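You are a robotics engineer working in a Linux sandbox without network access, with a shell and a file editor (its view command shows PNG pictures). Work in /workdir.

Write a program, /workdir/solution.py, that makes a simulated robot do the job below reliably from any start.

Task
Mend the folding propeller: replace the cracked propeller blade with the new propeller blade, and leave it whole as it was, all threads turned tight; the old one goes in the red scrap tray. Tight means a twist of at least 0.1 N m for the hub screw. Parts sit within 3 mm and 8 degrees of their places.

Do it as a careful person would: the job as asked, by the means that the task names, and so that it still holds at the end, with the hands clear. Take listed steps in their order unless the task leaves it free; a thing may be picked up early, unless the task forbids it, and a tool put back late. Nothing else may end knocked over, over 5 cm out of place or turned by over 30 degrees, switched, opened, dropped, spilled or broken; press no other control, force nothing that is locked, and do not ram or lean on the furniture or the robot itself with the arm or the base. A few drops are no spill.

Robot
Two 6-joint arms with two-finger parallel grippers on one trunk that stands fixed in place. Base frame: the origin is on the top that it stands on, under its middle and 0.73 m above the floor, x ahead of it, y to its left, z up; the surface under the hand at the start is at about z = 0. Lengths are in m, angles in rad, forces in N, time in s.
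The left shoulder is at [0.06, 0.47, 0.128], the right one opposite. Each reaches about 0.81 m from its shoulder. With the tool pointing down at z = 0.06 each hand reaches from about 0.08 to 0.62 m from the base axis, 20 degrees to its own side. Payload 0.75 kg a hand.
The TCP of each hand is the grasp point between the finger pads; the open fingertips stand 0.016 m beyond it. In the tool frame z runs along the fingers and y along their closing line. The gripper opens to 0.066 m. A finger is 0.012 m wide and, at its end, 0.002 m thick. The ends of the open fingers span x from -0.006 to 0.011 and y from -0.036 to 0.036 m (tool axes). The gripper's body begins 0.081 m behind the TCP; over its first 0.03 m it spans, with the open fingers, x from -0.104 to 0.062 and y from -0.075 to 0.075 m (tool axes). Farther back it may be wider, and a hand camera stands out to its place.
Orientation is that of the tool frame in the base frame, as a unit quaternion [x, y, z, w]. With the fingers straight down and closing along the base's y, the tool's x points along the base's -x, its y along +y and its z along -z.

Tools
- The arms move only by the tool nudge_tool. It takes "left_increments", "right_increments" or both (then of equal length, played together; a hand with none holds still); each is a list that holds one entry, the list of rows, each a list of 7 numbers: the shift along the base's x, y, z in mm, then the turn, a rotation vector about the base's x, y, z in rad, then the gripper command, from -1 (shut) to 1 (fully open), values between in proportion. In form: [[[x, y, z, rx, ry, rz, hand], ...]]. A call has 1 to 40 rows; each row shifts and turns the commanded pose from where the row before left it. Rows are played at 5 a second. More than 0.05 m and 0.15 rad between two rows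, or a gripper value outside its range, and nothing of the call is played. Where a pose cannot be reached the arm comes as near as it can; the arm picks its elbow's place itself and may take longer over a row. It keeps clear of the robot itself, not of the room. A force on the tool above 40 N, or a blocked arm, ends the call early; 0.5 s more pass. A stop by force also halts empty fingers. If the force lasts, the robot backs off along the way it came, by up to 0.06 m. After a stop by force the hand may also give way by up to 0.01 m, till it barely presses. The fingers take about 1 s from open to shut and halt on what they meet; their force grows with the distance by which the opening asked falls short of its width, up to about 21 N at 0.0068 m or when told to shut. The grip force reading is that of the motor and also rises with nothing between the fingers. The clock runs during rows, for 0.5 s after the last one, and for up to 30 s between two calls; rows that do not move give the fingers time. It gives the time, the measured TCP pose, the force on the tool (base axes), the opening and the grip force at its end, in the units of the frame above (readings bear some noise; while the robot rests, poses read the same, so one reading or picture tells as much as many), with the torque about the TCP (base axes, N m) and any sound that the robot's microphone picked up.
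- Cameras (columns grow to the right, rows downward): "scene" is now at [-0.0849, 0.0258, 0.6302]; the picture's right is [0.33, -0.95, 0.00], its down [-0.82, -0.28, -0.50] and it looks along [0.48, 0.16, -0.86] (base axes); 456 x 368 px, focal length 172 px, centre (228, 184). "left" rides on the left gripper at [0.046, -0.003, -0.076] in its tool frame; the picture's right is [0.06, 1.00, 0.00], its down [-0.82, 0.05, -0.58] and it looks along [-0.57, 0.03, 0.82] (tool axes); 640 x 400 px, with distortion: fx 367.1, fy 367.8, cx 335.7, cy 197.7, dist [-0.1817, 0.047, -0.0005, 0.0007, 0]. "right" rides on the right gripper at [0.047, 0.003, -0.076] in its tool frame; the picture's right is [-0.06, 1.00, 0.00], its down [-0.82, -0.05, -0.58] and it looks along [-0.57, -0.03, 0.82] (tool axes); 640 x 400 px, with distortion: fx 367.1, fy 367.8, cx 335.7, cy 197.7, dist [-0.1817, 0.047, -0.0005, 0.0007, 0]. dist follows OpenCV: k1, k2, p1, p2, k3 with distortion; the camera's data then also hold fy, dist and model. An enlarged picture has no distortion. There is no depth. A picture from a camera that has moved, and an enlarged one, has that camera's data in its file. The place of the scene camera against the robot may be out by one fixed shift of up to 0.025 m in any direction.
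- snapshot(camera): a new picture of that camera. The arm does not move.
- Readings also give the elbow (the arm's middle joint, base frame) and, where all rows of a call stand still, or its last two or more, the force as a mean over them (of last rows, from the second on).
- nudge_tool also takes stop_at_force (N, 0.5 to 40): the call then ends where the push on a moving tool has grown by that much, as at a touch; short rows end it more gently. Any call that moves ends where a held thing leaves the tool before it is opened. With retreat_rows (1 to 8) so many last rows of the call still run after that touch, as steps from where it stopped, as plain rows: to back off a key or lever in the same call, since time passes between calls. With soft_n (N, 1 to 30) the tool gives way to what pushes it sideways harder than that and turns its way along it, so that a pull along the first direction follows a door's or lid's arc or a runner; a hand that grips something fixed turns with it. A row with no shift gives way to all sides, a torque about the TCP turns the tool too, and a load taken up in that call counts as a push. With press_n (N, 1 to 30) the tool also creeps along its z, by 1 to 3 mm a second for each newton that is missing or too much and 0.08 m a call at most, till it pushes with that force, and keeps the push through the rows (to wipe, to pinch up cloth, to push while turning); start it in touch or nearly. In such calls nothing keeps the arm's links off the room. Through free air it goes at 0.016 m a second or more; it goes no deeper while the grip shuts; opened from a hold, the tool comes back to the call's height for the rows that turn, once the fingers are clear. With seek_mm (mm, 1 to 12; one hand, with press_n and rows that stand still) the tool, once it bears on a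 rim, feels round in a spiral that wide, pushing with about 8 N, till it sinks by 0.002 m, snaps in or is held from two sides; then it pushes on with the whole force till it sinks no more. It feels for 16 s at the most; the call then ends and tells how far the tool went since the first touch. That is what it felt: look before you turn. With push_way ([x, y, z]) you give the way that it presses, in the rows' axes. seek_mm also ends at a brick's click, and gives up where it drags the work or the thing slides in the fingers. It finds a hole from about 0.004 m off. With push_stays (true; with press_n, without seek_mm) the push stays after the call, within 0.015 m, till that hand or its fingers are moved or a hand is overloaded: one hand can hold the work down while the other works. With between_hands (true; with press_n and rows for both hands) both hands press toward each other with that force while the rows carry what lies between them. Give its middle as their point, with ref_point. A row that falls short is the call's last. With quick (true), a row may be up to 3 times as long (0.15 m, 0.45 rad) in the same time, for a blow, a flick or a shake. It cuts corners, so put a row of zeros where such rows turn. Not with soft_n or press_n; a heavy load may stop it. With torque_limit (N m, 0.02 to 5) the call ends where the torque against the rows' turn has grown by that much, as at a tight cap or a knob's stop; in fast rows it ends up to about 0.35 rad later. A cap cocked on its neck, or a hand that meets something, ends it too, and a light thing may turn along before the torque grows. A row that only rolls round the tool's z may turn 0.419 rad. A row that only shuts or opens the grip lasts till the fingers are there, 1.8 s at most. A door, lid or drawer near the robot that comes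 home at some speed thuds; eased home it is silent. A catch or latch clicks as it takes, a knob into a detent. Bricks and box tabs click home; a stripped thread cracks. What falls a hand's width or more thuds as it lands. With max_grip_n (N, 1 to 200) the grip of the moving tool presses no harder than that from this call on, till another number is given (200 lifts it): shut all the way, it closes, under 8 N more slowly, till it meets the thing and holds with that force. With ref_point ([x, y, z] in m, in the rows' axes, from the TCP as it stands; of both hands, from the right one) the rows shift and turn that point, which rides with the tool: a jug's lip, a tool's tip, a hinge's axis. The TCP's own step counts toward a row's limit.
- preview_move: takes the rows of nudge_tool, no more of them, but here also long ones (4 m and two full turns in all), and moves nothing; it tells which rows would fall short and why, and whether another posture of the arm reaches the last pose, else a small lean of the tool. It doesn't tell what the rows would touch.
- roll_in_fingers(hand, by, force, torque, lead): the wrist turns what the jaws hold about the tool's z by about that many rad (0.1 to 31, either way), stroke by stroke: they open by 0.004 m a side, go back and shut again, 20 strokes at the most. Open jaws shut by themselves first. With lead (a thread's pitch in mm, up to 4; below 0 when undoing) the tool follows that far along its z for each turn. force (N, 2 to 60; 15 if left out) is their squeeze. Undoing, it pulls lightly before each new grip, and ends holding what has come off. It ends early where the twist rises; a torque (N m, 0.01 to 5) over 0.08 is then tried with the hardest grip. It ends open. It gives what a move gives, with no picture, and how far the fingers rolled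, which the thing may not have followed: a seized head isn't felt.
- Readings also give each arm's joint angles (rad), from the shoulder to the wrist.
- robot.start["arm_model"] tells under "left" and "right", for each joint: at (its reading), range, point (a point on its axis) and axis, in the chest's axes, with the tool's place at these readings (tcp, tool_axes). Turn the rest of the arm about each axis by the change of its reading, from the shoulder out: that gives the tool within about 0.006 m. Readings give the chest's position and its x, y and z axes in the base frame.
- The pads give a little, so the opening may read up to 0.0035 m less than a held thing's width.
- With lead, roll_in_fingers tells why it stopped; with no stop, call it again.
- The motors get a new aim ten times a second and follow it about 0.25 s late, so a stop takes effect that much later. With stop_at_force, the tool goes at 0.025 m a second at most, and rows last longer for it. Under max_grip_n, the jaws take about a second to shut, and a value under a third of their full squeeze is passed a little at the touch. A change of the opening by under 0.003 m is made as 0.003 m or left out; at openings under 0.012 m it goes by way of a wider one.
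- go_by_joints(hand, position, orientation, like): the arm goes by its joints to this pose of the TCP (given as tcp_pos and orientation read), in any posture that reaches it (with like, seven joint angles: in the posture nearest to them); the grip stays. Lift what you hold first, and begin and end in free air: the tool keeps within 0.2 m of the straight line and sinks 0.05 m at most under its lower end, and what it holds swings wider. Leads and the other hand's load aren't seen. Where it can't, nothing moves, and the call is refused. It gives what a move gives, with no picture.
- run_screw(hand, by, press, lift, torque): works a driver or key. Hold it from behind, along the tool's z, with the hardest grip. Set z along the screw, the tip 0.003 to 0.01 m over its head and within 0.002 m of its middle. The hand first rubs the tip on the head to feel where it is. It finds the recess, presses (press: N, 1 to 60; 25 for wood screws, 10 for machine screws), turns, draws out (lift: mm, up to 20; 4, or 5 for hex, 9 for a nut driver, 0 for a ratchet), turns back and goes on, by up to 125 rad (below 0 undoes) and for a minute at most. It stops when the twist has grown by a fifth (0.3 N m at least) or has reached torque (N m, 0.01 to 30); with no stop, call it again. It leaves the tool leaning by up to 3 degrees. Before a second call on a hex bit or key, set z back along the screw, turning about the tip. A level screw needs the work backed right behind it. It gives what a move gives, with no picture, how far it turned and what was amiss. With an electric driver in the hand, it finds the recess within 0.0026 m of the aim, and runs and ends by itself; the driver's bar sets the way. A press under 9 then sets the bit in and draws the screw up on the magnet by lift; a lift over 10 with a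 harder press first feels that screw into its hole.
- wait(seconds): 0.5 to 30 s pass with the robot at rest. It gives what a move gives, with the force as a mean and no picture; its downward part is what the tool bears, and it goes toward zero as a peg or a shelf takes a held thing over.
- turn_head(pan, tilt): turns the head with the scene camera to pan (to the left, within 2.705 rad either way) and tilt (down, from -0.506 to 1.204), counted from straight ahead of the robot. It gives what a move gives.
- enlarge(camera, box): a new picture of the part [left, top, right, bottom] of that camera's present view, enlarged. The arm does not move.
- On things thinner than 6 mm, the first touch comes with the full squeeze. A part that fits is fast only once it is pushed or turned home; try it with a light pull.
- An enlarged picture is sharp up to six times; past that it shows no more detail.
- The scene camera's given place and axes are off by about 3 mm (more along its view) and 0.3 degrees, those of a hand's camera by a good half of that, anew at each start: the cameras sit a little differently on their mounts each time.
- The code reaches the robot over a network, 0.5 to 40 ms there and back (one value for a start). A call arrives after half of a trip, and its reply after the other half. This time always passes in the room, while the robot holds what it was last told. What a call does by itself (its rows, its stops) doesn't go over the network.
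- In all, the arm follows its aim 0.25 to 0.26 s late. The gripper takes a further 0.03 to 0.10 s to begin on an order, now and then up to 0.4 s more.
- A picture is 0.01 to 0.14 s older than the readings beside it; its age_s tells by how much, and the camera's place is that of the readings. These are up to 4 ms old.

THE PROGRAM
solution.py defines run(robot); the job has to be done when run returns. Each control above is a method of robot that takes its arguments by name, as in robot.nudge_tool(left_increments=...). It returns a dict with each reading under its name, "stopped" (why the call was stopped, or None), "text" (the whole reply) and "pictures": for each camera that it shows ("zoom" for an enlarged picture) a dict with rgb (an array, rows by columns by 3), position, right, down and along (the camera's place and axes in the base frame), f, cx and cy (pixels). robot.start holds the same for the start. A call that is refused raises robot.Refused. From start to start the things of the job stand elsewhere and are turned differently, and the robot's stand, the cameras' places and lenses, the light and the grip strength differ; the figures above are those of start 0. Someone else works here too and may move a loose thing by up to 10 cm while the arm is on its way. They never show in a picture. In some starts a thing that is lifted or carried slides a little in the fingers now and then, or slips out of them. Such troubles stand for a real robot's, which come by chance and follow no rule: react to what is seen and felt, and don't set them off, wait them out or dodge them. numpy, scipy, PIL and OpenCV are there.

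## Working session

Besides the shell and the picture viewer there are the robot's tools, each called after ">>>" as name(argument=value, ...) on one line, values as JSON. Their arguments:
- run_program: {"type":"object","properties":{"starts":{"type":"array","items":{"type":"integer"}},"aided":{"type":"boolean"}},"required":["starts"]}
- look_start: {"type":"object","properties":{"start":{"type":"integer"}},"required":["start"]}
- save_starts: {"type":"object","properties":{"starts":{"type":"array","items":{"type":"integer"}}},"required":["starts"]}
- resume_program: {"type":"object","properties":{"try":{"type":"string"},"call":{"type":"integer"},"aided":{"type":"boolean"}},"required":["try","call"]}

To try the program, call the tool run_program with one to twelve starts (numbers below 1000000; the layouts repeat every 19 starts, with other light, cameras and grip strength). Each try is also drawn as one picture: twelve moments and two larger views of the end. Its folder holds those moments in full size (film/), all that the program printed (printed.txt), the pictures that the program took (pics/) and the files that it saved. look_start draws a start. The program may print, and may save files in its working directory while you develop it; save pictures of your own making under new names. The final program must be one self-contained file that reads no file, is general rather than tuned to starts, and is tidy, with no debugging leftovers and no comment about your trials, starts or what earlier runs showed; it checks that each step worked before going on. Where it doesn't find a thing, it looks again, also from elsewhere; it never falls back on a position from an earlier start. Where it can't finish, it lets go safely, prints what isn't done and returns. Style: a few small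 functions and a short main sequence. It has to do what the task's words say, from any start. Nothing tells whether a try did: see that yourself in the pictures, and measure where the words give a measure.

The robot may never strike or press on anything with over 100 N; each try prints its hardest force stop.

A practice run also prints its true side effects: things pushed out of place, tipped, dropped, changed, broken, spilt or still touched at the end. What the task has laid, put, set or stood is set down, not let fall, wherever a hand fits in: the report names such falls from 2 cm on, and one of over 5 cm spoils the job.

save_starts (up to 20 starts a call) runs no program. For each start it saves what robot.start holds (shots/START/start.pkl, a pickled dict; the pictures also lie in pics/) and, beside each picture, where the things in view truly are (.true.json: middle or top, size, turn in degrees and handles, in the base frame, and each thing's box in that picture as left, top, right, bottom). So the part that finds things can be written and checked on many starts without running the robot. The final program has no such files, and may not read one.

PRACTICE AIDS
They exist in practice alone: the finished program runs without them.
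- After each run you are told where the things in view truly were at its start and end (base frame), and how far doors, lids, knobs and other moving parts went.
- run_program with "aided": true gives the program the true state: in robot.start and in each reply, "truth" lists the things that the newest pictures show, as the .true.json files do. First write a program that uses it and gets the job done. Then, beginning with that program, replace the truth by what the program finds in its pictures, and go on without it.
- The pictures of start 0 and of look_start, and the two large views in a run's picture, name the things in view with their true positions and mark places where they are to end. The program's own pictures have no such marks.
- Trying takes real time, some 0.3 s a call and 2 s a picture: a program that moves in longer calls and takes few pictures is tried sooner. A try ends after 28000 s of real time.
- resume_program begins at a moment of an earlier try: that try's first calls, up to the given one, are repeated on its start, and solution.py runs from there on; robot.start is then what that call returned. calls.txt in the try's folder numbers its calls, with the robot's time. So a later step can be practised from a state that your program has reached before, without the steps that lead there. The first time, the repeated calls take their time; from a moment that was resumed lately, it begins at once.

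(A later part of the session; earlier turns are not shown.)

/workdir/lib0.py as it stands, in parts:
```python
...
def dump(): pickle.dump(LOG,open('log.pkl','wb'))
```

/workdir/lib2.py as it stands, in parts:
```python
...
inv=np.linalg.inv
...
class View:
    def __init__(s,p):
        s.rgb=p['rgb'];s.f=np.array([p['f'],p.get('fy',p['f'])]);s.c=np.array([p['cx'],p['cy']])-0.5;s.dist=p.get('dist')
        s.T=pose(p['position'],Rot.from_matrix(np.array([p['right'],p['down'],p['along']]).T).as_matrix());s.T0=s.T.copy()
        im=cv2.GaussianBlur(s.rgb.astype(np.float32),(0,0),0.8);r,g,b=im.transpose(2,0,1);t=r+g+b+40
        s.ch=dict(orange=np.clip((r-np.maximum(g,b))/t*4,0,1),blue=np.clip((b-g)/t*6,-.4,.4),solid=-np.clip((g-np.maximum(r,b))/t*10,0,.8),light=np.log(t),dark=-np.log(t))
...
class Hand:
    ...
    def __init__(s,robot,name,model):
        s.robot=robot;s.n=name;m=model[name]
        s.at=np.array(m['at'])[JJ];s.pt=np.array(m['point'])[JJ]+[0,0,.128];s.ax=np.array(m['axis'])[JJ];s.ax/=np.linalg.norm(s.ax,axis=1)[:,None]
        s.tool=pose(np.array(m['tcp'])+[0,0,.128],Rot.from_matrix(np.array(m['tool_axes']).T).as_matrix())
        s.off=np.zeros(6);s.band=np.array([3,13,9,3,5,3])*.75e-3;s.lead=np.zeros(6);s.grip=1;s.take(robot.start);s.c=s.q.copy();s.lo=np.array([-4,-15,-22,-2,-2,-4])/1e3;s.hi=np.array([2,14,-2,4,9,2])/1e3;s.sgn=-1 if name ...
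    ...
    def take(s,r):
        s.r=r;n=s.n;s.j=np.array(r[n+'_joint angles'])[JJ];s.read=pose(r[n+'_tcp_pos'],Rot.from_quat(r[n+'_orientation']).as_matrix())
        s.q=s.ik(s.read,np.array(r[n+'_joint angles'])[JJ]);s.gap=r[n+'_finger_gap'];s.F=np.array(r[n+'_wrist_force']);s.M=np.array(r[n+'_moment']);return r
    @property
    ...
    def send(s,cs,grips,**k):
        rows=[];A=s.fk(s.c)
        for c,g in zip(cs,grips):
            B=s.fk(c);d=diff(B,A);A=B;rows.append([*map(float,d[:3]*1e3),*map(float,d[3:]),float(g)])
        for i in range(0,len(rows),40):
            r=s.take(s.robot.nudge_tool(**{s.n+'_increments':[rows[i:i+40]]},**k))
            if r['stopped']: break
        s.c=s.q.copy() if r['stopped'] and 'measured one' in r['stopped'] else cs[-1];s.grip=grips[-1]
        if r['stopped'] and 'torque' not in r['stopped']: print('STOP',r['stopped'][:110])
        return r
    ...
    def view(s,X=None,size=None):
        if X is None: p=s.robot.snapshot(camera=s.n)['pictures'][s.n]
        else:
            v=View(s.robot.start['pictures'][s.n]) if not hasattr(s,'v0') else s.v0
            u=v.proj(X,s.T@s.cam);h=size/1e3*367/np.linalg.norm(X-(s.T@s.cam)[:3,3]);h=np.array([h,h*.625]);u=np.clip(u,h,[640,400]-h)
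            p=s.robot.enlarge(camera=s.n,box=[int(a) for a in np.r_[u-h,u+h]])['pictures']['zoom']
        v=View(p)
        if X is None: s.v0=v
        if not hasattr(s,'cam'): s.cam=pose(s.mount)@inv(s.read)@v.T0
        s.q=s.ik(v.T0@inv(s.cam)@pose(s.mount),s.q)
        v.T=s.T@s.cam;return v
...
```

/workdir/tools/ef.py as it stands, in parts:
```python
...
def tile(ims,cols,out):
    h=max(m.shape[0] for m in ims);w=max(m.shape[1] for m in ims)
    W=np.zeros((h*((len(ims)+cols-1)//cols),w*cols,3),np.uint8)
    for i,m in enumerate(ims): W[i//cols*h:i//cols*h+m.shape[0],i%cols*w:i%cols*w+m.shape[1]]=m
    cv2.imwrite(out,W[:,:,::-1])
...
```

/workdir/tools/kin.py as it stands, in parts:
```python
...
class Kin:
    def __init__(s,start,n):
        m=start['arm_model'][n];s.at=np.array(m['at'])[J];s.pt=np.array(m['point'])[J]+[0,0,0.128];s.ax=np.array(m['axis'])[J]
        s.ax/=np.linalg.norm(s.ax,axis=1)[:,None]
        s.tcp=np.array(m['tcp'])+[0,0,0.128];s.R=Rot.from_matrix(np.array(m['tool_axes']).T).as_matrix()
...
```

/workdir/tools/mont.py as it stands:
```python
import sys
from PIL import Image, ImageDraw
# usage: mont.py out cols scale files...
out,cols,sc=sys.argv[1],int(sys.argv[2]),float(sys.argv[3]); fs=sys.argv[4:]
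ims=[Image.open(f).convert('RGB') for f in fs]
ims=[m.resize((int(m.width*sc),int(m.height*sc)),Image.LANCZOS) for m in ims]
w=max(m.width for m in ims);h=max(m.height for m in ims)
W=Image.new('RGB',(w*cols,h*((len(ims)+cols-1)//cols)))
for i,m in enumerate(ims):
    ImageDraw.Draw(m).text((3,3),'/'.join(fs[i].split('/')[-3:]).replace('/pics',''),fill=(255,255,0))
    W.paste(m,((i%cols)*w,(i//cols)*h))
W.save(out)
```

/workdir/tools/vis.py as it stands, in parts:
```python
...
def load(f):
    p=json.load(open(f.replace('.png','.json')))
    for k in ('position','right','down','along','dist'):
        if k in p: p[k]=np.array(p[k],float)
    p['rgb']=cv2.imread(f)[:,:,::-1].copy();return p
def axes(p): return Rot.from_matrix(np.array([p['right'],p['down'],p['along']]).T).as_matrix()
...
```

View /tmp/m.png

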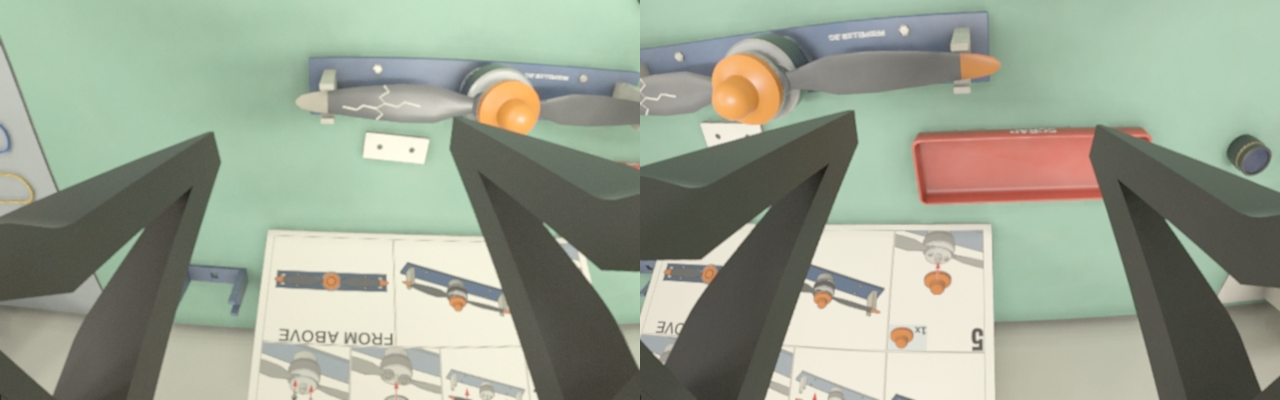

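```bash
cd /workdir; cat > core.py <<'E'
"""Mend the folding propeller.  Lengths are in mm, angles in rad, poses are 4 x 4 matrices."""
from functools import cached_property

import cv2
import numpy as np
from numpy.linalg import inv, norm, solve
from scipy.linalg import block_diag
from scipy.ndimage import map_coordinates
from scipy.spatial.transform import Rotation


class Failure(Exception):
    """A step did not work and cannot be retried."""


# ---------------------------------------------------------------- geometry

def pose(place=(0, 0, 0), turn=(0, 0, 0)):
    T = np.eye(4)
    T[:3, :3] = Rotation.from_rotvec(turn).as_matrix()
    T[:3, 3] = place
    return T


def frame(place, axes):
    return pose(place, Rotation.from_matrix(np.transpose(axes)).as_rotvec())


def flat(x, y, z=0, yaw=0):
    return pose((x, y, z), (0, 0, yaw))


def down(x, y, z, yaw=0, pitch=0):
    """A tool pose with the fingers down; the camera looks along the yaw."""
    return flat(x, y, z, yaw) @ pose(turn=(0, np.pi + pitch, 0))


def above(T, height):
    return flat(0, 0, height) @ T


def apply(T, points):
    return np.asarray(points, float) @ T[:3, :3].T + T[:3, 3]


def minus(A, B):
    """The shift and the turn, in base axes, that take B to A."""
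    return np.r_[A[:3, 3] - B[:3, 3], Rotation.from_matrix(A[:3, :3] @ B[:3, :3].T).as_rotvec()]


def plus(T, step):
    moved = pose(turn=step[3:]) @ T
    moved[:3, 3] = T[:3, 3] + step[:3]
    return moved


def yaw_of(T):
    return np.arctan2(T[1, 0], T[0, 0])


def wrap(angle):
    return (angle + np.pi) % (2 * np.pi) - np.pi


def adjoint(T):
    """Turns small motions in T's own axes into twists about the base origin."""
    R = T[:3, :3]
    return np.block([[R, np.cross(T[:3, 3], R.T).T], [np.zeros((3, 3)), R]])


def lathe(profile, x=0, y=0, n=48):
    angle = np.arange(n) * 2 * np.pi / n
    return np.vstack([np.c_[x + r * np.cos(angle), y + r * np.sin(angle), np.full(n, z)] for r, z in profile])


def grid(xs, ys, zs):
    return np.array([(x, y, z) for x in xs for y in ys for z in zs], float)


# ---------------------------------------------------------------- what is known of poses

class Belief:
    """One Kalman filter over the errors of the arms, the cameras and the things."""

    def __init__(self):
        self.cov = np.zeros((0, 0))
        self.members = []

    def enrol(self, member, sigma):
        member.slot = np.arange(len(sigma)) + len(self.cov)
        self.cov = block_diag(self.cov, np.diag(np.square(sigma)))
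        self.members.append(member)

    def fade(self, slot, keep, sigma):
        self.cov[slot] *= keep
        self.cov[:, slot] *= keep
        self.cov[slot, slot] += np.square(sigma)

    def correct(self, step):
        for member in self.members:
            member.correct(step[member.slot])


class Body:
    """A rigid thing whose uncertain pose rides on a parent: the table, an arm or another body."""

    def __init__(self, belief, name='', outlines=(), marks=()):
        self.belief, self.name, self.outlines, self.marks = belief, name, outlines, marks
        self.parent, self.local = None, pose()
        belief.enrol(self, np.zeros(6))

    def put(self, local, sigma, parent=None):
        self.parent, self.local = parent, local
        self.belief.fade(self.slot, 0, sigma)

    def correct(self, step):
        self.local = self.local @ pose(step[:3], step[3:])

    @property
    def pose(self):
        return self.parent.pose @ self.local if self.parent else self.local

    def twists(self):
        G = self.parent.twists() if self.parent else np.zeros((6, len(self.belief.cov)))
        G[:, self.slot] = adjoint(self.pose)
        return G


def lying(shift, turn):
    """The uncertainty of a thing that rests on a level surface."""
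    return shift, shift, .3, .002, .002, turn


# ---------------------------------------------------------------- pictures

MAT_COLOUR = np.array([.285, .385, .33])
EDGE_CHANNELS = dict(light=(1, 1, 1), dark=(-1, -1, -1), any=(1, 1, 1), orange=(2, 0, -2),
                     red=(2, -2, 0), yellow=(1, 1, -2), blue=(0, -4, 4), solid=(5, -6, 1))


def white_balance(rgb):
    """Channel gains that give the green mat its usual colour."""
    pixels = rgb.reshape(-1, 3) + 1.
    mat = np.median(pixels[(pixels[:, 1] > 1.12 * pixels[:, 0]) & (pixels[:, 1] > pixels[:, 2])], axis=0)
    return MAT_COLOUR * mat.sum() / mat


class View:
    """A picture, the camera body that took it and the hulls that block it."""

    def __init__(self, picture, eye, gains, blinds=()):
        self.eye, self.dist = eye, picture.get('dist')
        self.focal = np.array([picture['f'], picture.get('fy', picture['f'])])
        self.centre = np.array([picture['cx'], picture['cy']]) - .5
        self.image = cv2.GaussianBlur((picture['rgb'] * gains).astype(np.float32), (0, 0), .7)
        self.size = np.array(self.image.shape[1::-1])
        self.clear = np.zeros(self.image.shape[:2], np.uint8)
        self.clear[2:-2, 2:-2] = 1
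        for hull in blinds:
            rim = self.pixels(self.rim(hull)[0], 1.3).astype(np.int32)
            cv2.fillPoly(self.clear, [rim], 0)

    def pixels(self, P, limit=2.):
        """Pixels of points that are given in the camera's axes."""
        x = P[..., :2] / np.maximum(P[..., 2:], 1)
        if self.dist is not None:
            k1, k2, p1, p2, _ = self.dist
            a, b = x[..., :1], x[..., 1:]
            r2 = np.minimum(a * a + b * b, limit ** 2)
            skew = np.concatenate([2 * p1 * a * b + p2 * (r2 + 2 * a * a), p1 * (r2 + 2 * b * b) + 2 * p2 * a * b], -1)
            x = x * (1 + k1 * r2 + k2 * r2 * r2) + skew
        return x * self.focal + self.centre

    def project(self, points):
        return self.pixels(apply(inv(self.eye.pose), points))

    def shows(self, u):
        return map_coordinates(self.clear, [u[..., 1], u[..., 0]], order=0) > 0

    def rim(self, hull, step=5):
        """Points along the silhouette of a convex hull, and its tangents, in the camera's axes."""
        P = apply(inv(self.eye.pose), hull)
        P[:, 2] = np.maximum(P[:, 2], 5)
        u = (P[:, :2] / P[:, 2:] * self.focal).astype(np.float32)
        ring = cv2.convexHull(u, returnPoints=False).ravel()
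        length = norm(u[np.roll(ring, -1)] - u[ring], axis=1) + 1e-6
        ends = np.cumsum(length)
        count = int(np.clip(ends[-1] / step, 12, 400))
        along = (np.arange(count) + .5) * ends[-1] / count
        i = np.searchsorted(ends, along)
        A, B, w = P[ring[i]], P[np.roll(ring, -1)[i]], ((ends[i] - along) / length[i])[:, None]
        w = w / A[:, 2:] / (w / A[:, 2:] + (1 - w) / B[:, 2:])
        return A * w + B * (1 - w), B - A

    def outline(self, hull):
        """The visible silhouette: its points in space, their pixels and their outward normals."""
        P, tangent = self.rim(hull)
        u = self.pixels(P)
        t = self.pixels(P + 1e-4 * tangent) - u
        t /= norm(t, axis=1, keepdims=True) + 1e-12
        seen = self.shows(u)
        return apply(self.eye.pose, P[seen]), u[seen], np.c_[t[:, 1], -t[:, 0]][seen]

    @cached_property
    def channels(self):
        level = cv2.blur(self.image.sum(2), (41, 41)) + 60
        return {name: self.image @ np.float32(mix) / level for name, mix in EDGE_CHANNELS.items()}

    @cached_property
    def colours(self):
        """How much each pixel looks like each colour, from 0 to 1."""
        r, g, b = np.moveaxis(self.image / (self.image.sum(2, keepdims=True) + 15), 2, 0)
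        mat = np.minimum((g - r - .03) / .04, (g - b) / .025)
        raw = dict(mat=mat, solid=1 - mat, blue=(b - g - .02) / .04,
                   orange=np.minimum((r - g - .06) / .08, (g - b - .04) / .05),
                   red=np.minimum((r - g - .12) / .1, (.13 - g + b) / .05),
                   yellow=np.minimum((g - b - .08) / .05, (.16 - np.abs(r - g)) / .05))
        return {name: np.clip(value, 0, 1) for name, value in raw.items()}

    def chart(self, colour, xs, ys, z):
        """A map of one colour on a level plane; what is hidden counts as half."""
        u = self.project(np.dstack([*np.meshgrid(xs, ys, indexing='ij'), np.full((len(xs), len(ys)), z)]))
        value = map_coordinates(self.colours[colour], [u[..., 1], u[..., 0]], order=1)
        return np.where(self.shows(u), value, .5).astype(np.float32)

    def edges(self, channel, u, normal, reach):
        """The strongest fitting edge along each normal, and whether there is one."""
        s = np.arange(-reach - 1, reach + 1.01, .5)
        line = u[:, None] + s[:, None] * normal[:, None]
        profile = map_coordinates(self.channels[channel], [line[..., 1], line[..., 0]], order=1, mode='nearest')
        drop, s = (profile[:, :-4] - profile[:, 4:]) * self.shows(line[:, 2:-2]), s[2:-2]
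        if channel == 'any':
            drop = np.abs(drop)
        k = np.clip((drop * (1 - .4 * (s / reach) ** 2)).argmax(1), 1, len(s) - 2)
        a, b, c = (drop[np.arange(len(u)), k + i] for i in (-1, 0, 1))
        offset = s[k] + .5 * np.clip(.5 * (a - c) / np.minimum(a - 2 * b + c, -1e-9), -1, 1)
        return offset, (b > .04) & (np.abs(s[k]) < reach - .6)

    def best_shift(self, outlines, radius):
        """The shift in pixels at which the outlines lie best on the picture's edges."""
        step = max(1, radius // 30)
        shifts = np.arange(-radius, radius + 1, step)
        score = np.zeros((len(shifts), len(shifts)))
        for channel in {channel for _, channel in outlines}:
            slope = np.array(np.gradient(cv2.GaussianBlur(self.channels[channel], (0, 0), .7 * step + .3)))
            slope *= self.clear / (norm(slope, axis=0) + .02 / step)
            gy, gx = np.pad(slope, ((0, 0), (radius, radius), (radius, radius)))
            for hull in (hull for hull, name in outlines if name == channel):
                _, u, normal = self.outline(hull)
                for (x, y), (nx, ny) in zip(np.round(u).astype(int), normal):
                    window = np.s_[y:y + 2 * radius + 1:step, x:x + 2 * radius + 1:step]
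                    drop = -gx[window] * nx - gy[window] * ny
                    score += (drop if channel == 'any' else np.maximum(drop, 0)) ** 4
        row, column = np.unravel_index(score.argmax(), score.shape)
        return np.array([shifts[column], shifts[row]])


def placed(body, outlines):
    return [(apply(body.pose, hull), channel) for hull, channel in outlines]


def pixel_slopes(view, points):
    """How the pixels of points move with a twist about the base origin: n x 2 x 6."""
    u = view.project(points)
    slope = np.stack([(view.project(points + 1e-3 * axis) - u) / 1e-3 for axis in np.eye(3)], -1)
    return np.concatenate([slope, np.cross(points[:, None], slope)], -1)


def fit(view, body, outlines=None, least=.4):
    """Corrects the belief so that the body's outlines match the picture; tells whether they do."""
    belief, outlines = body.belief, outlines or body.outlines
    total, share = np.zeros(len(belief.cov)), 0
    middle = apply(body.pose, [np.vstack([hull for hull, _ in outlines]).mean(0)])
    slope = pixel_slopes(view, middle)[0] @ (body.twists() - view.eye.twists())
    radius = int(min(3 * np.sqrt(np.diag(slope @ belief.cov @ slope.T).max()) + 4, 110))
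    shift = view.best_shift(placed(body, outlines), radius)
    pixel = max(.6, .25 * view.focal[0] / norm(middle - view.eye.pose[:3, 3]))
    for reach in [r for r in (20, 14, 9) if r < radius / 3] + [6, 4, 3, 2.5]:
        found, count = [], 0
        for hull, channel in placed(body, outlines):
            points, u, normal = view.outline(hull)
            offset, good = view.edges(channel, u + shift, normal, reach)
            found.append(np.c_[points, normal, offset + normal @ shift][good])
            count += len(u)
        found = np.vstack(found)
        if len(found) < 8:
            share = 0
            break
        A = np.einsum('ni,nij->nj', found[:, 3:5], pixel_slopes(view, found[:, :3]))
        G = body.twists() - view.eye.twists()
        spread, wanted = G @ belief.cov @ G.T, found[:, 5] + A @ G @ total
        miss, shift = found[:, 5] - found[:, 3:5] @ shift, np.zeros(2)
        for scale in np.geomspace(reach, max(reach / 6, .6), 8):
            weight = (1 + (miss / scale) ** 2) ** -2 / pixel ** 2 * min(.5, 30 / len(found))
            info = A.T @ (A * weight[:, None])
            gain = belief.cov @ G.T @ inv(np.eye(6) + info @ spread)
            step = gain @ A.T @ (weight * wanted)
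            miss = wanted - A @ G @ step
        belief.correct(step - total)
        total, share = step, np.sum(np.abs(miss) < 1) / count
    if share >= least:
        belief.cov -= gain @ info @ G @ belief.cov
        belief.cov = (belief.cov + belief.cov.T) / 2
    else:
        belief.correct(-total)
    return share >= least


def find(view, body, centre, radius, yaws=np.arange(-np.pi, np.pi, .07), cell=3):
    """Searches a square of the table for the body's colour marks; gives the best pose and its score."""
    margin = int(max(norm(points[:, :2], axis=1).max() for points, _ in body.marks) / cell) + 1
    side = 2 * int(radius / cell) + 1
    offsets = (np.arange(side + 2 * margin) - margin - side // 2) * cell
    xs, ys = centre[0] + offsets, centre[1] + offsets
    charts = [view.chart(colour, xs, ys, points[0, 2]) for points, colour in body.marks]
    best = (0, 0, 0, 0)
    for yaw in yaws:
        score = 1
        for chart, (points, _) in zip(charts, body.marks):
            cells = np.round(apply(flat(0, 0, 0, yaw), points)[:, :2] / cell).astype(int) + margin
            score = score * sum(chart[i:i + side, j:j + side] for i, j in cells) / len(cells)
        i, j = np.unravel_index(score.argmax(), score.shape)
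        best = max(best, (score[i, j], xs[i + margin], ys[j + margin], yaw))
    return flat(best[1], best[2], 0, best[3]), best[0] ** (1 / len(charts))


def camera_pose(picture):
    return frame(1000 * np.array(picture['position']), [picture[k] for k in ('right', 'down', 'along')])


def zoom_box(view, point, width):
    """The part of a full view that spans so many mm around a point."""
    half = width / 2 * view.focal[0] / norm(point - view.eye.pose[:3, 3]) * view.size / view.size[0]
    half = half * np.clip(half[0], view.size[0] / 12, view.size[0] / 2) / half[0]
    middle = np.clip(view.project(point), half, view.size - half)
    return [int(a) for a in np.r_[middle - half, middle + half]]


class Head:
    """The scene camera."""

    def __init__(self, robot, belief):
        self.robot, self.eye = robot, Body(belief)
        self.take(robot.turn_head(pan=0, tilt=.95))

    def take(self, _):
        picture = self.robot.snapshot(camera='scene')['pictures']['scene']
        self.eye.put(camera_pose(picture), (14, 14, 14, .006, .006, .006))
        self.gains = white_balance(picture['rgb'])
        self.wide = View(picture, self.eye, self.gains)

    def look(self, point, width):
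        picture = self.robot.enlarge(camera='scene', box=zoom_box(self.wide, point, width))['pictures']['zoom']
        return View(picture, self.eye, self.gains)


# ---------------------------------------------------------------- arms

JOINTS = [0, 1, 3, 4, 5, 6]
STIFFNESS = np.array([43, 265, 227, 10, 37, 10])
FRICTION_BAND = np.array([2.3, 10, 7, 2.3, 3.8, 2.3]) / 1000
JITTER = np.array([.5, 1.5, 1.5, 1, 1, 1]) / 1000
OFFSET_SIGMA = np.array([.035, .025, .025, .04, .05, .04])
FLEX_SIGMA = np.array([2, 3, 3, 4, 5, 4]) / 1000
FULL_OPEN = 66


def finger(gap, side, length, margin=0):
    """The hull of one finger, in the tool's axes, from its tip back by so many mm."""
    return np.vstack([grid((1 - .3 * back - margin, 11 + .3 * back + margin),
                           side * (gap / 2 + np.array([.07 * back - margin, 2 + .4 * back + margin])),
                           [16 - back + margin]) for back in (0, length)])


class Arm:
    """One arm.  q is what the motors read, aim what they are told and offset what lies between q and the links."""

    def __init__(self, robot, belief, side):
        self.robot, self.belief, self.side = robot, belief, side
        model, chest = robot.start['arm_model'][side], np.array(robot.start['chest position'])
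        self.zero, self.limits = np.array(model['at'])[JOINTS], np.array(model['range'])[JOINTS]
        self.pivots = 1000 * (np.array(model['point'])[JOINTS] + chest)
        self.axes = np.array([axis / norm(axis) for axis in np.array(model['axis'])[JOINTS]])
        self.tool = frame(1000 * (model['tcp'] + chest), model['tool_axes'])
        self.error, self.lead, self.opening = np.zeros(12), np.zeros(6), FULL_OPEN
        belief.enrol(self, np.r_[OFFSET_SIGMA, FLEX_SIGMA])
        self.take(robot.start)
        self.aim, self.q_seen = self.q, self.q
        picture = robot.start['pictures'][side]
        self.mount = inv(self.read) @ camera_pose(picture)
        self.eye, self.gains = Body(belief), white_balance(picture['rgb'])
        self.eye.put(self.mount, (2, 2, 2, .003, .003, .003), self)
        self.wide = View(picture, self.eye, self.gains)

    def forward(self, q):
        """The tool pose at these joint angles, and each joint's twist."""
        T, twists = np.eye(4), []
        for pivot, axis, angle in zip(self.pivots, self.axes, q - self.zero):
            way = T[:3, :3] @ axis
            twists.append(np.r_[np.cross(apply(T, pivot), way), way])
            T = T @ pose(pivot, axis * angle) @ pose(-pivot)
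        return T @ self.tool, np.transpose(twists)

    def jacobian(self, q, point=(0, 0, 0)):
        T, J = self.forward(q)
        T = T @ pose(point)
        return T, np.vstack([J[:3] + np.cross(J[3:].T, T[:3, 3]).T, J[3:]])

    def inverse(self, T, q):
        scale = np.repeat([.001, 1], 3)
        for _ in range(40):
            now, J = self.jacobian(q)
            miss, J = minus(T, now) * scale, J * scale[:, None]
            if norm(miss) < 1e-6:
                break
            step = solve(J.T @ J + 1e-5 * np.eye(6), J.T @ miss)
            q = q + step / max(1, np.abs(step).max() / .3)
        return q

    def correct(self, step):
        self.error = self.error + step

    @property
    def offset(self):
        return self.error[:6] + self.error[6:]

    @property
    def pose(self):
        return self.forward(self.q + self.offset)[0]

    def twists(self):
        G = np.zeros((6, len(self.belief.cov)))
        G[:, self.slot] = np.tile(self.forward(self.q + self.offset)[1], 2)
        return G

    def take(self, reply):
        self.reply, self.joints = reply, np.array(reply[self.side + '_joint angles'])[JOINTS]
        self.read = pose(1000 * np.array(reply[self.side + '_tcp_pos']),
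                         Rotation.from_quat(reply[self.side + '_orientation']).as_rotvec())
        self.q, self.gap = self.inverse(self.read, self.joints), 1000 * reply[self.side + '_finger_gap']
        return reply

    def look(self, point=None, width=None, blinds=None):
        """A picture of the hand's camera, enlarged round a point if one is given."""
        if point is None:
            picture = self.robot.snapshot(camera=self.side)['pictures'][self.side]
        else:
            picture = self.robot.enlarge(camera=self.side, box=zoom_box(self.wide, point, width))['pictures']['zoom']
        self.q = self.inverse(camera_pose(picture) @ inv(self.mount), self.q)
        keep = np.exp(-norm((self.q - self.q_seen) * [1, 1, 1, 1, 1, .3]) / .5 - .02)
        self.belief.fade(self.slot[6:], keep, FLEX_SIGMA * np.sqrt(1 - keep ** 2))
        self.error[6:] *= keep
        self.q_seen = self.q
        if blinds is None:
            blinds = [apply(self.pose, finger(self.gap, side, 65, 1)) for side in (-1, 1)]
        return View(picture, self.eye, self.gains, blinds)

    def rows(self, aims, openings):
        poses = [self.forward(aim)[0] for aim in [self.aim, *aims]]
        return [[*map(float, minus(B, A)), float(np.clip(2 * opening / FULL_OPEN - 1, -1, 1))]
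                for A, B, opening in zip(poses, poses[1:], openings)]

    def send(self, aims, openings=None, **options):
        """Plays a list of joint aims; gives the reason of an early stop, if any."""
        openings = openings or [self.opening] * len(aims)
        for i in range(0, len(aims), 40):
            rows = self.rows(aims[i:i + 40], openings[i:i + 40])
            stop = self.take(self.robot.nudge_tool(**{self.side + '_increments': [rows]}, **options))['stopped']
            self.aim, self.opening = self.q if stop else aims[i:i + 40][-1], openings[i:i + 40][-1]
            if stop:
                return stop
        return None

    def sync(self, T=None):
        """Moves by the joints, through free air, after which the aim is known exactly."""
        self.aim = self.q if T is None else self.solve(T, self.q)
        T = self.forward(self.aim)[0]
        self.take(self.robot.go_by_joints(hand=self.side, position=list(T[:3, 3] / 1000),
                                          orientation=list(Rotation.from_matrix(T[:3, :3]).as_quat()),
                                          like=list(np.insert(self.aim, 2, 0))))
        self.lead = np.zeros(6)

    def solve(self, T, q):
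        return self.inverse(T, q + self.offset) - self.offset

    def play(self, qs, **options):
        """Runs through joint angles, with each aim ahead of its joint by the friction band."""
        start, joints, lead = self.q, self.joints, self.lead
        sag, aims = self.aim - start - lead * FRICTION_BAND, []
        for before, q in zip([start, *qs], qs):
            lead = np.clip(lead + (q - before) / .0005, -1, 1)
            aims.append(q + sag + lead * FRICTION_BAND)
        stop = self.send(aims, **options)
        moved = self.joints - joints
        stuck = np.clip((self.aim - sag - start - moved) / FRICTION_BAND, -1, 1)
        self.lead = np.where((np.abs(moved) > .004) & (moved * lead > 0), lead, stuck)
        return stop

    def line(self, T, step):
        A, qs = self.pose, [self.q]
        way = minus(T, A)
        count = int(np.ceil(max(norm(way[:3]) / step, norm(way[3:]) / .1, 1)))
        for share in np.arange(1, count + 1) / count:
            qs.append(self.solve(plus(A, way * share), qs[-1]))
        return qs[1:]

    def go(self, T, step=25, **options):
        return self.play(self.line(T, step), **options)

    def trim(self, T, slack=1., point=(0, 0, 0), tries=6):
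        """Closes in on a pose, each time with the few joints that do so best; tells whether it got there."""
        weight = 1 / (slack * np.array([.4, .4, .8, .01, .01, .01]))
        subsets = [[j for j in range(6) if bits >> j & 1] for bits in range(1, 64)]
        for attempt in range(tries + 1):
            now, J = self.jacobian(self.q + self.offset, point)
            miss, J = minus(T @ pose(point), now) * weight, J * weight[:, None]
            if norm(miss) < 1.3 or attempt == tries or norm(miss[:3] / weight[:3]) > 15:
                return norm(miss) < 3
            options = []
            for use in subsets:
                step = np.zeros(6)
                step[use] = solve(J[:, use].T @ J[:, use] + np.eye(len(use)) / .03 ** 2, J[:, use].T @ miss)
                jitter = JITTER * np.where(step * self.lead > .8 * np.abs(step), 1, 1.5)
                cost = norm(miss - J @ step) ** 2 + norm(step / .03) ** 2 + norm((J * jitter)[:, use]) ** 2
                options.append((cost, tuple(step)))
            self.play([self.q + min(options)[1]])

    def roll(self, *moves, rate=.14, **options):
        """Turns the last joint alone through pairs of angle and opening."""
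        aims, openings = [self.aim], []
        for angle, opening in moves:
            count = max(1, int(np.ceil(abs(angle) / rate)))
            aims += [aims[-1] + np.eye(6)[5] * angle * i / count for i in range(1, count + 1)]
            openings += [opening] * count
        return self.send(aims[1:], openings, **options)

    def jaws(self, opening, **options):
        self.send([self.aim], [opening], **options)
        return self.gap
E
cat > dev.py <<'E'

import pickle, sys
np.set_printoptions(precision=3,suppress=True,linewidth=170)
NS=[0];LOUD=[1]
def pr(d): return str(np.round(np.r_[d[:3],np.degrees(d[3:])],1))
def save(v,outlines=(),name='o',pts=None):
    im=np.clip(v.image,0,255).astype(np.uint8).copy();im[v.clear==0]=im[v.clear==0]//2+np.uint8([60,0,60])
    for V,ch in outlines:
        for u in v.outline(V)[1]: cv2.circle(im,tuple(int(a*16) for a in u),8,(255,255,0),-1,cv2.LINE_AA,4)
    if pts is not None:
        for u in v.project(np.atleast_2d(pts)): cv2.circle(im,tuple(int(a*16) for a in u),24,(255,0,255),-1,cv2.LINE_AA,4)
    NS[0]+=1;cv2.imwrite('v%03d_%s.png'%(NS[0],name.replace(' ','_')),im[:,:,::-1])
_fit=fit
def fit(view,body,outlines=None,least=.4):
    A=inv(view.eye.pose)@body.pose;B=body.pose;ok=_fit(view,body,outlines,least);ol=placed(body,outlines or body.outlines);n=m=0
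    for h,c in ol:
        _,u,nn=view.outline(h);o,g=view.edges(c,u,nn,2.5);n+=len(u);m+=int((g&(abs(o)<1)).sum())
    if LOUD[0]:
        save(view,ol,body.name);print('  fit%d'%NS[0],body.name,ok,m,n,'rel',pr(minus(inv(view.eye.pose)@body.pose,A)),'at',pr(minus(body.pose,np.eye(4))))
    return ok
def show(a,tag='',T=None):
    r=a.reply;print(tag,a.side[0],'t%.0f'%r['time_s'],pr(minus(a.pose,down(0,0,0) if T is None else T)),'F',np.array(r[a.side+'_wrist_force']),'gap %.1f'%a.gap,(r['stopped'] or '')[:90],r.get('heard') or '')
def truths(robot,cam='scene'): return robot.snapshot(camera=cam).get('truth',[])
def truth(robot,*names,cam='scene'):
    for t in truths(robot,cam):
        if any(n in t['name'] for n in names): print('   T',t['name'],t.get('centre'),'yaw',t['yaw'],'tilt',t.get('tilt'),t.get('foot_top_z'))
class _P(pickle.Pickler):
    def persistent_id(s,o):
        if hasattr(o,'Refused') and not isinstance(o,type): return 'robot'
        if isinstance(o,type) and o.__name__ in globals() and globals()[o.__name__] is o and o.__module__ not in sys.modules: return o.__name__
        if isinstance(o,type) and o.__name__ in ('Belief','Body','View','Head','Arm','Job'): return o.__name__
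def keep(obj,name='state'): _P(open(name+'.pkl','wb')).dump(obj)
def restore(robot,f):
    u=pickle.Unpickler(open('/workdir/runs/'+f,'rb'))
    class U(pickle.Unpickler):
        def persistent_load(s,k): return robot if k=='robot' else globals()[k]
    return U(open('/workdir/runs/'+f,'rb')).load()
E
cat > models.py <<'E'


# ---------------------------------------------------------------- the things

BASE = [(grid((-30, 30), (-180, 180), (0, 6)), 'blue')] + [
    (lathe([(4.3, 8.4)], x, y), 'light') for x in (-19.5, 19.5) for y in (-110, 110)]
CAP = [(lathe([(26.7, 75), (26.7, 82.3), (14.5, 89.3)]), 'orange'),
       (lathe([(14, 89), (14, 100), (11.4, 106.2), (6.5, 109.3), (2, 111)]), 'orange')]
HUB = [(lathe([(27, 72), (27, 75.3), (26.3, 76)]), 'any'), (lathe([(7.5, 76), (7.5, 87.5)]), 'any'),
       (lathe([(3, 88), (3, 98)]), 'any')] + [(lathe([(5.25, 76), (5.25, 78.7), (4.4, 80)], 0, y), 'any') for y in (-18, 18)]
JIG_MARKS = [(grid((-24, -18), np.r_[-150:-59:15, 60:151:15], [6]), 'blue'), (lathe([(10, 88), (20, 88)], n=8), 'orange'),
             (grid([-42], np.r_[-170:171:20], [0]), 'mat')]
E
cat > /tmp/t.py <<'E'
exec(open('/workdir/core.py').read()+open('/workdir/models.py').read()+open('/workdir/dev.py').read())
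import os,time;os.makedirs('/tmp/o',exist_ok=True);os.chdir('/tmp/o');os.system('rm -f *.png')
lay=pickle.load(open('/workdir/layouts.pkl','rb'))
class Rb:
    Refused=1
    def __init__(s,i): s.start=pickle.load(open(f'/workdir/shots/{i}/start.pkl','rb'))
LOUD[0]=0
for side in ('left','right'):
  out=[]
  for i in range(19):
    rb=Rb(i);B=Belief();a=Arm(rb,B,side);v=a.wide
    f=Body(B,'fingers',[(finger(66,s,25),'dark') for s in (-1,1)]);f.put(pose(),np.zeros(6),a)
    LOUD[0]=i==1;ok=fit(v,f);out.append(minus(a.eye.local,a.mount))
    if not ok: print('bad',i)
  out=np.array(out);print(side,pr(out.mean(0)),pr(out.std(0)))
  v=View(rb.start['pictures'][side],a.eye,a.gains,[apply(a.pose,finger(66,s,65,1)) for s in (-1,1)]);save(v)
E
python3 /tmp/t.py; python3 tools/mont.py /tmp/m.png 2 1 /tmp/o/*.png
```

```text
bad 0
  fit1 fingers False 6 150 rel [ 0.  0. -0.  0. -0. -0.] at [ 330.9  122.1  252.    -0.5 -179.5   -1.1]
bad 1
bad 2
bad 3
bad 4
bad 5
bad 6
bad 7
bad 8
bad 9
bad 10
bad 11
bad 13
bad 15
bad 17
bad 18
left [ 0.5 -0.1  0.3  0.   0.  -0. ] [1.2 0.2 0.8 0.  0.  0. ]
bad 0
  fit3 fingers False 9 151 rel [ 0.  0. -0.  0. -0. -0.] at [ 304.1 -179.6  302.4    0.5 -179.5    0.7]
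bad 1
bad 2
bad 4
bad 7
bad 8
bad 10
bad 11
bad 12
bad 14
bad 16
bad 17
bad 18
right [ 0.6 -0.1  0.3  0.   0.  -0. ] [1.1 0.7 0.8 0.  0.  0. ]
```

View /tmp/m.png

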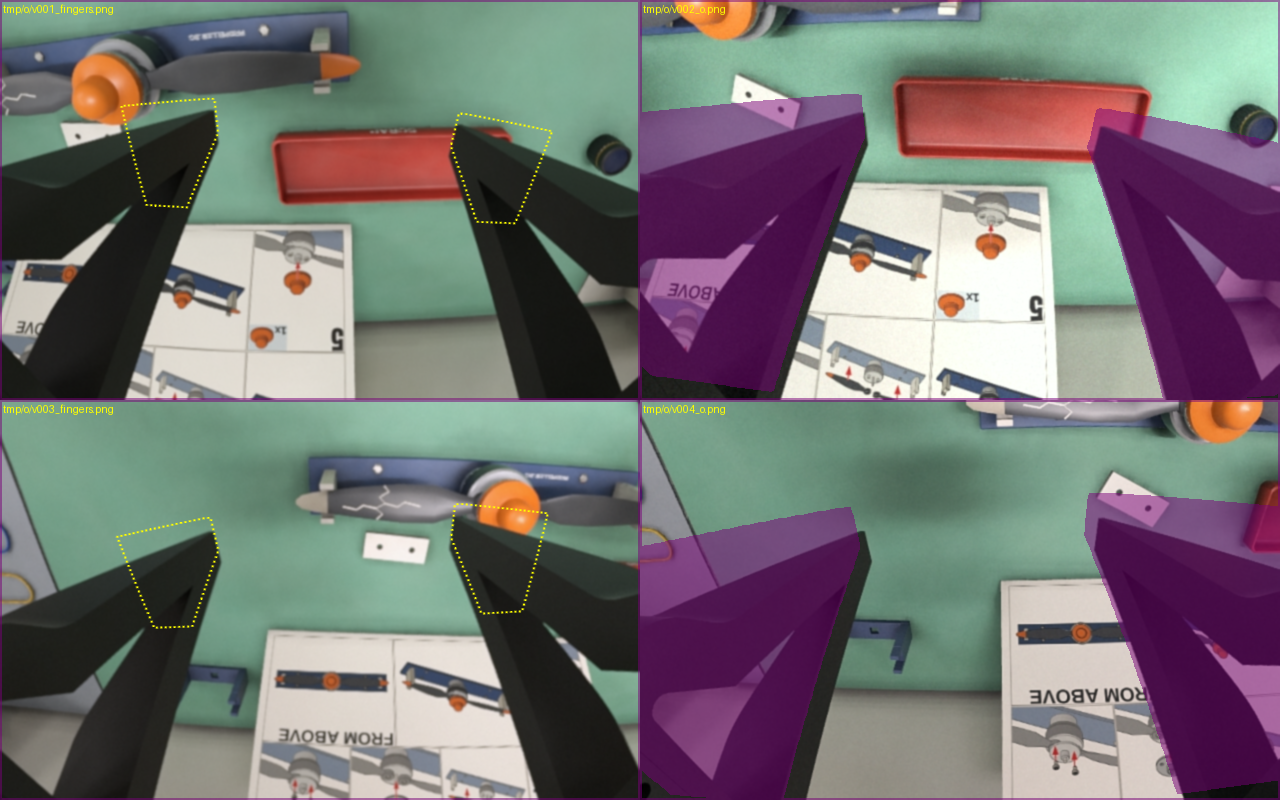

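```bash
cd /workdir; cat > /tmp/t.py <<'E'
exec(open('/workdir/core.py').read()+open('/workdir/models.py').read()+open('/workdir/dev.py').read())
import os,time;os.makedirs('/tmp/o',exist_ok=True);os.chdir('/tmp/o');os.system('rm -f *.png')
from scipy.optimize import least_squares
class Rb:
    Refused=1
    def __init__(s,i): s.start=pickle.load(open(f'/workdir/shots/{i}/start.pkl','rb'))
def fing(p,side,L=25):
    lo,hi,slo,shi,th,g=p
    return np.vstack([grid((lo-slo*b,hi+shi*b),side*(g+np.array([.07*b,th+.4*b])),[16-b]) for b in (0,L)])
p=np.array([1,10,.3,.09,1,33.]);arms=[Arm(Rb(i),Belief(),s) for s in ('left','right') for i in range(19)]
for it in range(4):
    data=[];out=[];oks=0
    for a in arms:
        v=a.wide;a.eye.put(a.mount,(2,2,2,.003,.003,.003),a)
        f=Body(a.belief,'fingers',[(fing(p,s),'dark') for s in (-1,1)]);f.put(pose(),np.zeros(6),a)
        LOUD[0]=it==3 and a in (arms[1],arms[20]);ok=fit(v,f,least=.2);oks+=ok
        if not ok: continue
        out.append(minus(a.eye.local,a.mount))
        for s in (-1,1):
            X,u,n=v.outline(apply(a.pose,fing(p,s)));o,g=v.edges('dark',u,n,4);data.append((a,s,(u+n*o[:,None])[g]))
    out=np.array(out);print(oks,p,pr(out.mean(0)),pr(out.std(0)))
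    m=out.mean(0)
    for a in arms: a.eye.local=plus(a.eye.local,-m)
    def res(p):
        r=[]
        for a,s,E in data:
            h=cv2.convexHull(a.wide.project(apply(a.pose,np.vstack([fing(p,s,L) for L in (8,16,25)]))).astype(np.float32))
            _,u,n=a.wide.outline(apply(a.pose,fing(p,s)))
            k=((E[:,None]-u[None])**2).sum(-1).argmin(1);r.append(((E-u[k])*n[k]).sum(1))
        return np.concatenate(r)
    p=least_squares(res,p,loss='cauchy',f_scale=.7,diff_step=None,x_scale=[1,1,.03,.03,1,1],jac='3-point',max_nfev=8).x
print(p)
E
python3 /tmp/t.py; python3 tools/mont.py /tmp/m.png 2 1 /tmp/o/*.png
```

```text
38 [ 1.   10.    0.3   0.09  1.   33.  ] [ 2.1 -0.4  0.1  0.   0.   0. ] [1.3 1.  1.5 0.  0.  0. ]
38 [-1.249  8.584  0.308  0.046  1.168 32.711] [-0.2 -0.5  0.6  0.   0.   0. ] [1.8 1.1 1.2 0.  0.  0. ]
38 [-1.129  8.761  0.313  0.034  1.859 32.393] [-0.8 -0.5  0.8  0.   0.   0. ] [1.9 1.  1.5 0.  0.  0. ]
  fit1 fingers True 53 140 rel [-0.2  1.5 -2.4 -0.   0.   0. ] at [ 330.9  122.1  252.    -0.5 -179.5   -1.1]
  fit2 fingers True 57 139 rel [ 0.2  1.8 -1.4 -0.  -0.  -0.1] at [ 304.1 -179.6  302.4    0.5 -179.5    0.7]
38 [-0.837  9.126  0.312  0.024  2.555 32.232] [-0.6 -0.6  1.3  0.   0.   0. ] [1.7 1.1 1.5 0.  0.  0. ]
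[-1.016  8.896  0.316  0.019  3.367 32.259]
```

View /tmp/m.png

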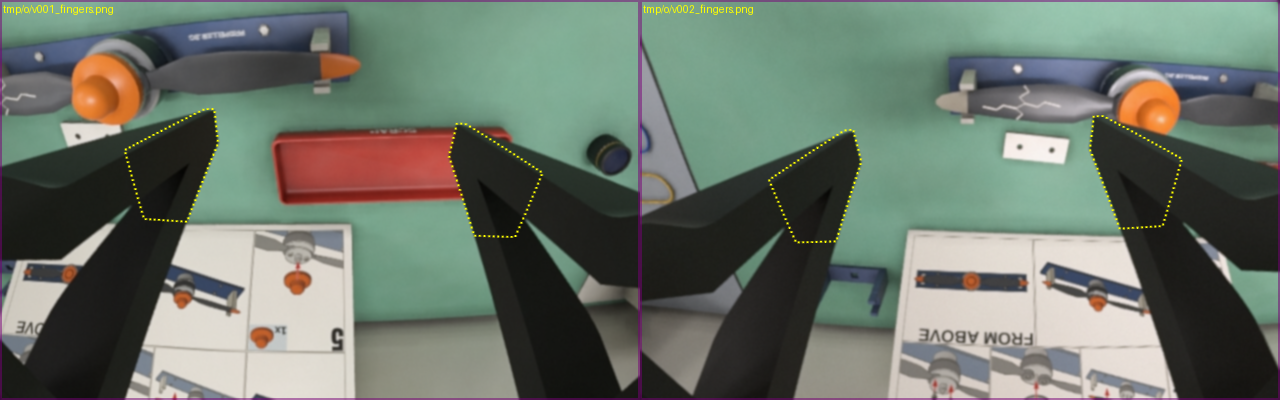

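```bash
cd /workdir; cat > /tmp/t.py <<'E'
exec(open('/workdir/core.py').read()+open('/workdir/models.py').read()+open('/workdir/dev.py').read())
import os,time;os.makedirs('/tmp/o',exist_ok=True);os.chdir('/tmp/o');os.system('rm -f *.png')
class Rb:
    Refused=1
    def __init__(s,i): s.start=pickle.load(open(f'/workdir/shots/{i}/start.pkl','rb'))
def fing(p,side,L=50):
    lo,hi,slo,shi,th,g,z=p
    return np.vstack([grid((lo-slo*b,hi+shi*b),side*(g+np.array([.07*b,th+.4*b])),[z-b]) for b in (0,L)])
p=np.array([0,10,.3,.14,1,33.,16]);arms=[Arm(Rb(i),Belief(),s) for s in ('left','right') for i in range(19)]
for a in arms: a.wide.clear[235:]=0;a.wide.clear[:,:140]=0;a.wide.clear[:,530:]=0
LOUD[0]=0
def score(p):
    n=0
    for a in arms:
        for s in (-1,1):
            X,u,nn=a.wide.outline(apply(a.pose,fing(p,s)));o,g=a.wide.edges('dark',u,nn,3);n+=np.where(g,1/(1+(o/.7)**2),0).mean()
    return n/76
for it in range(5):
    out=[]
    for a in arms:
        a.eye.put(a.mount,(2,2,2,.003,.003,.003),a)
        f=Body(a.belief,'fingers',[(fing(p,s),'dark') for s in (-1,1)]);f.put(pose(),np.zeros(6),a)
        LOUD[0]=it==4 and a in (arms[1],arms[20]);ok=fit(a.wide,f,least=.2)
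        out.append(minus(a.eye.local,a.mount))
    out=np.array(out);print(p,round(score(p),3),pr(out[:19].mean(0)),pr(out[19:].mean(0)),pr(out.std(0)))
    for k,st in ((3,.015),(2,.03),(0,.3),(1,.3),(4,.3),(5,.1)):
        for _ in range(3):
            c=[p+np.eye(7)[k]*st*d for d in (-1,0,1)];b=int(np.argmax([score(x) for x in c]));p=c[b]
            if b==1: break
E
python3 /tmp/t.py; python3 tools/mont.py /tmp/m.png 2 1 /tmp/o/*.png
```

```text
[ 0.   10.    0.3   0.14  1.   33.   16.  ] 0.584 [ 1.4 -0.6  0.4  0.   0.   0. ] [ 1.1 -0.5 -0.3 -0.   0.   0. ] [1.4 1.2 1.6 0.  0.  0. ]
[ 0.    10.3    0.3    0.185  1.3   33.    16.   ] 0.782 [ 1.4 -0.6  0.9  0.   0.  -0. ] [ 1.2 -0.6 -0.5 -0.   0.   0. ] [1.5 1.2 1.8 0.  0.  0. ]
[ 0.    10.3    0.3    0.185  1.6   33.    16.   ] 0.795 [ 1.5 -0.6  1.   0.   0.  -0. ] [ 1.2 -0.6 -0.5 -0.   0.   0. ] [1.5 1.2 1.9 0.  0.  0. ]
[ 0.    10.3    0.3    0.185  1.6   33.    16.   ] 0.795 [ 1.5 -0.6  1.   0.   0.  -0. ] [ 1.2 -0.6 -0.5 -0.   0.   0. ] [1.5 1.2 1.9 0.  0.  0. ]
  fit1 fingers True 77 85 rel [-0.2  1.9  0.6 -0.   0.  -0. ] at [ 330.9  122.1  252.    -0.5 -179.5   -1.1]
  fit2 fingers True 69 83 rel [ 0.2  2.3  1.5 -0.   0.  -0.1] at [ 304.1 -179.6  302.4    0.5 -179.5    0.7]
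[ 0.    10.3    0.3    0.185  1.6   33.    16.   ] 0.795 [ 1.5 -0.6  1.   0.   0.  -0. ] [ 1.2 -0.6 -0.5 -0.   0.   0. ] [1.5 1.2 1.9 0.  0.  0. ]
```

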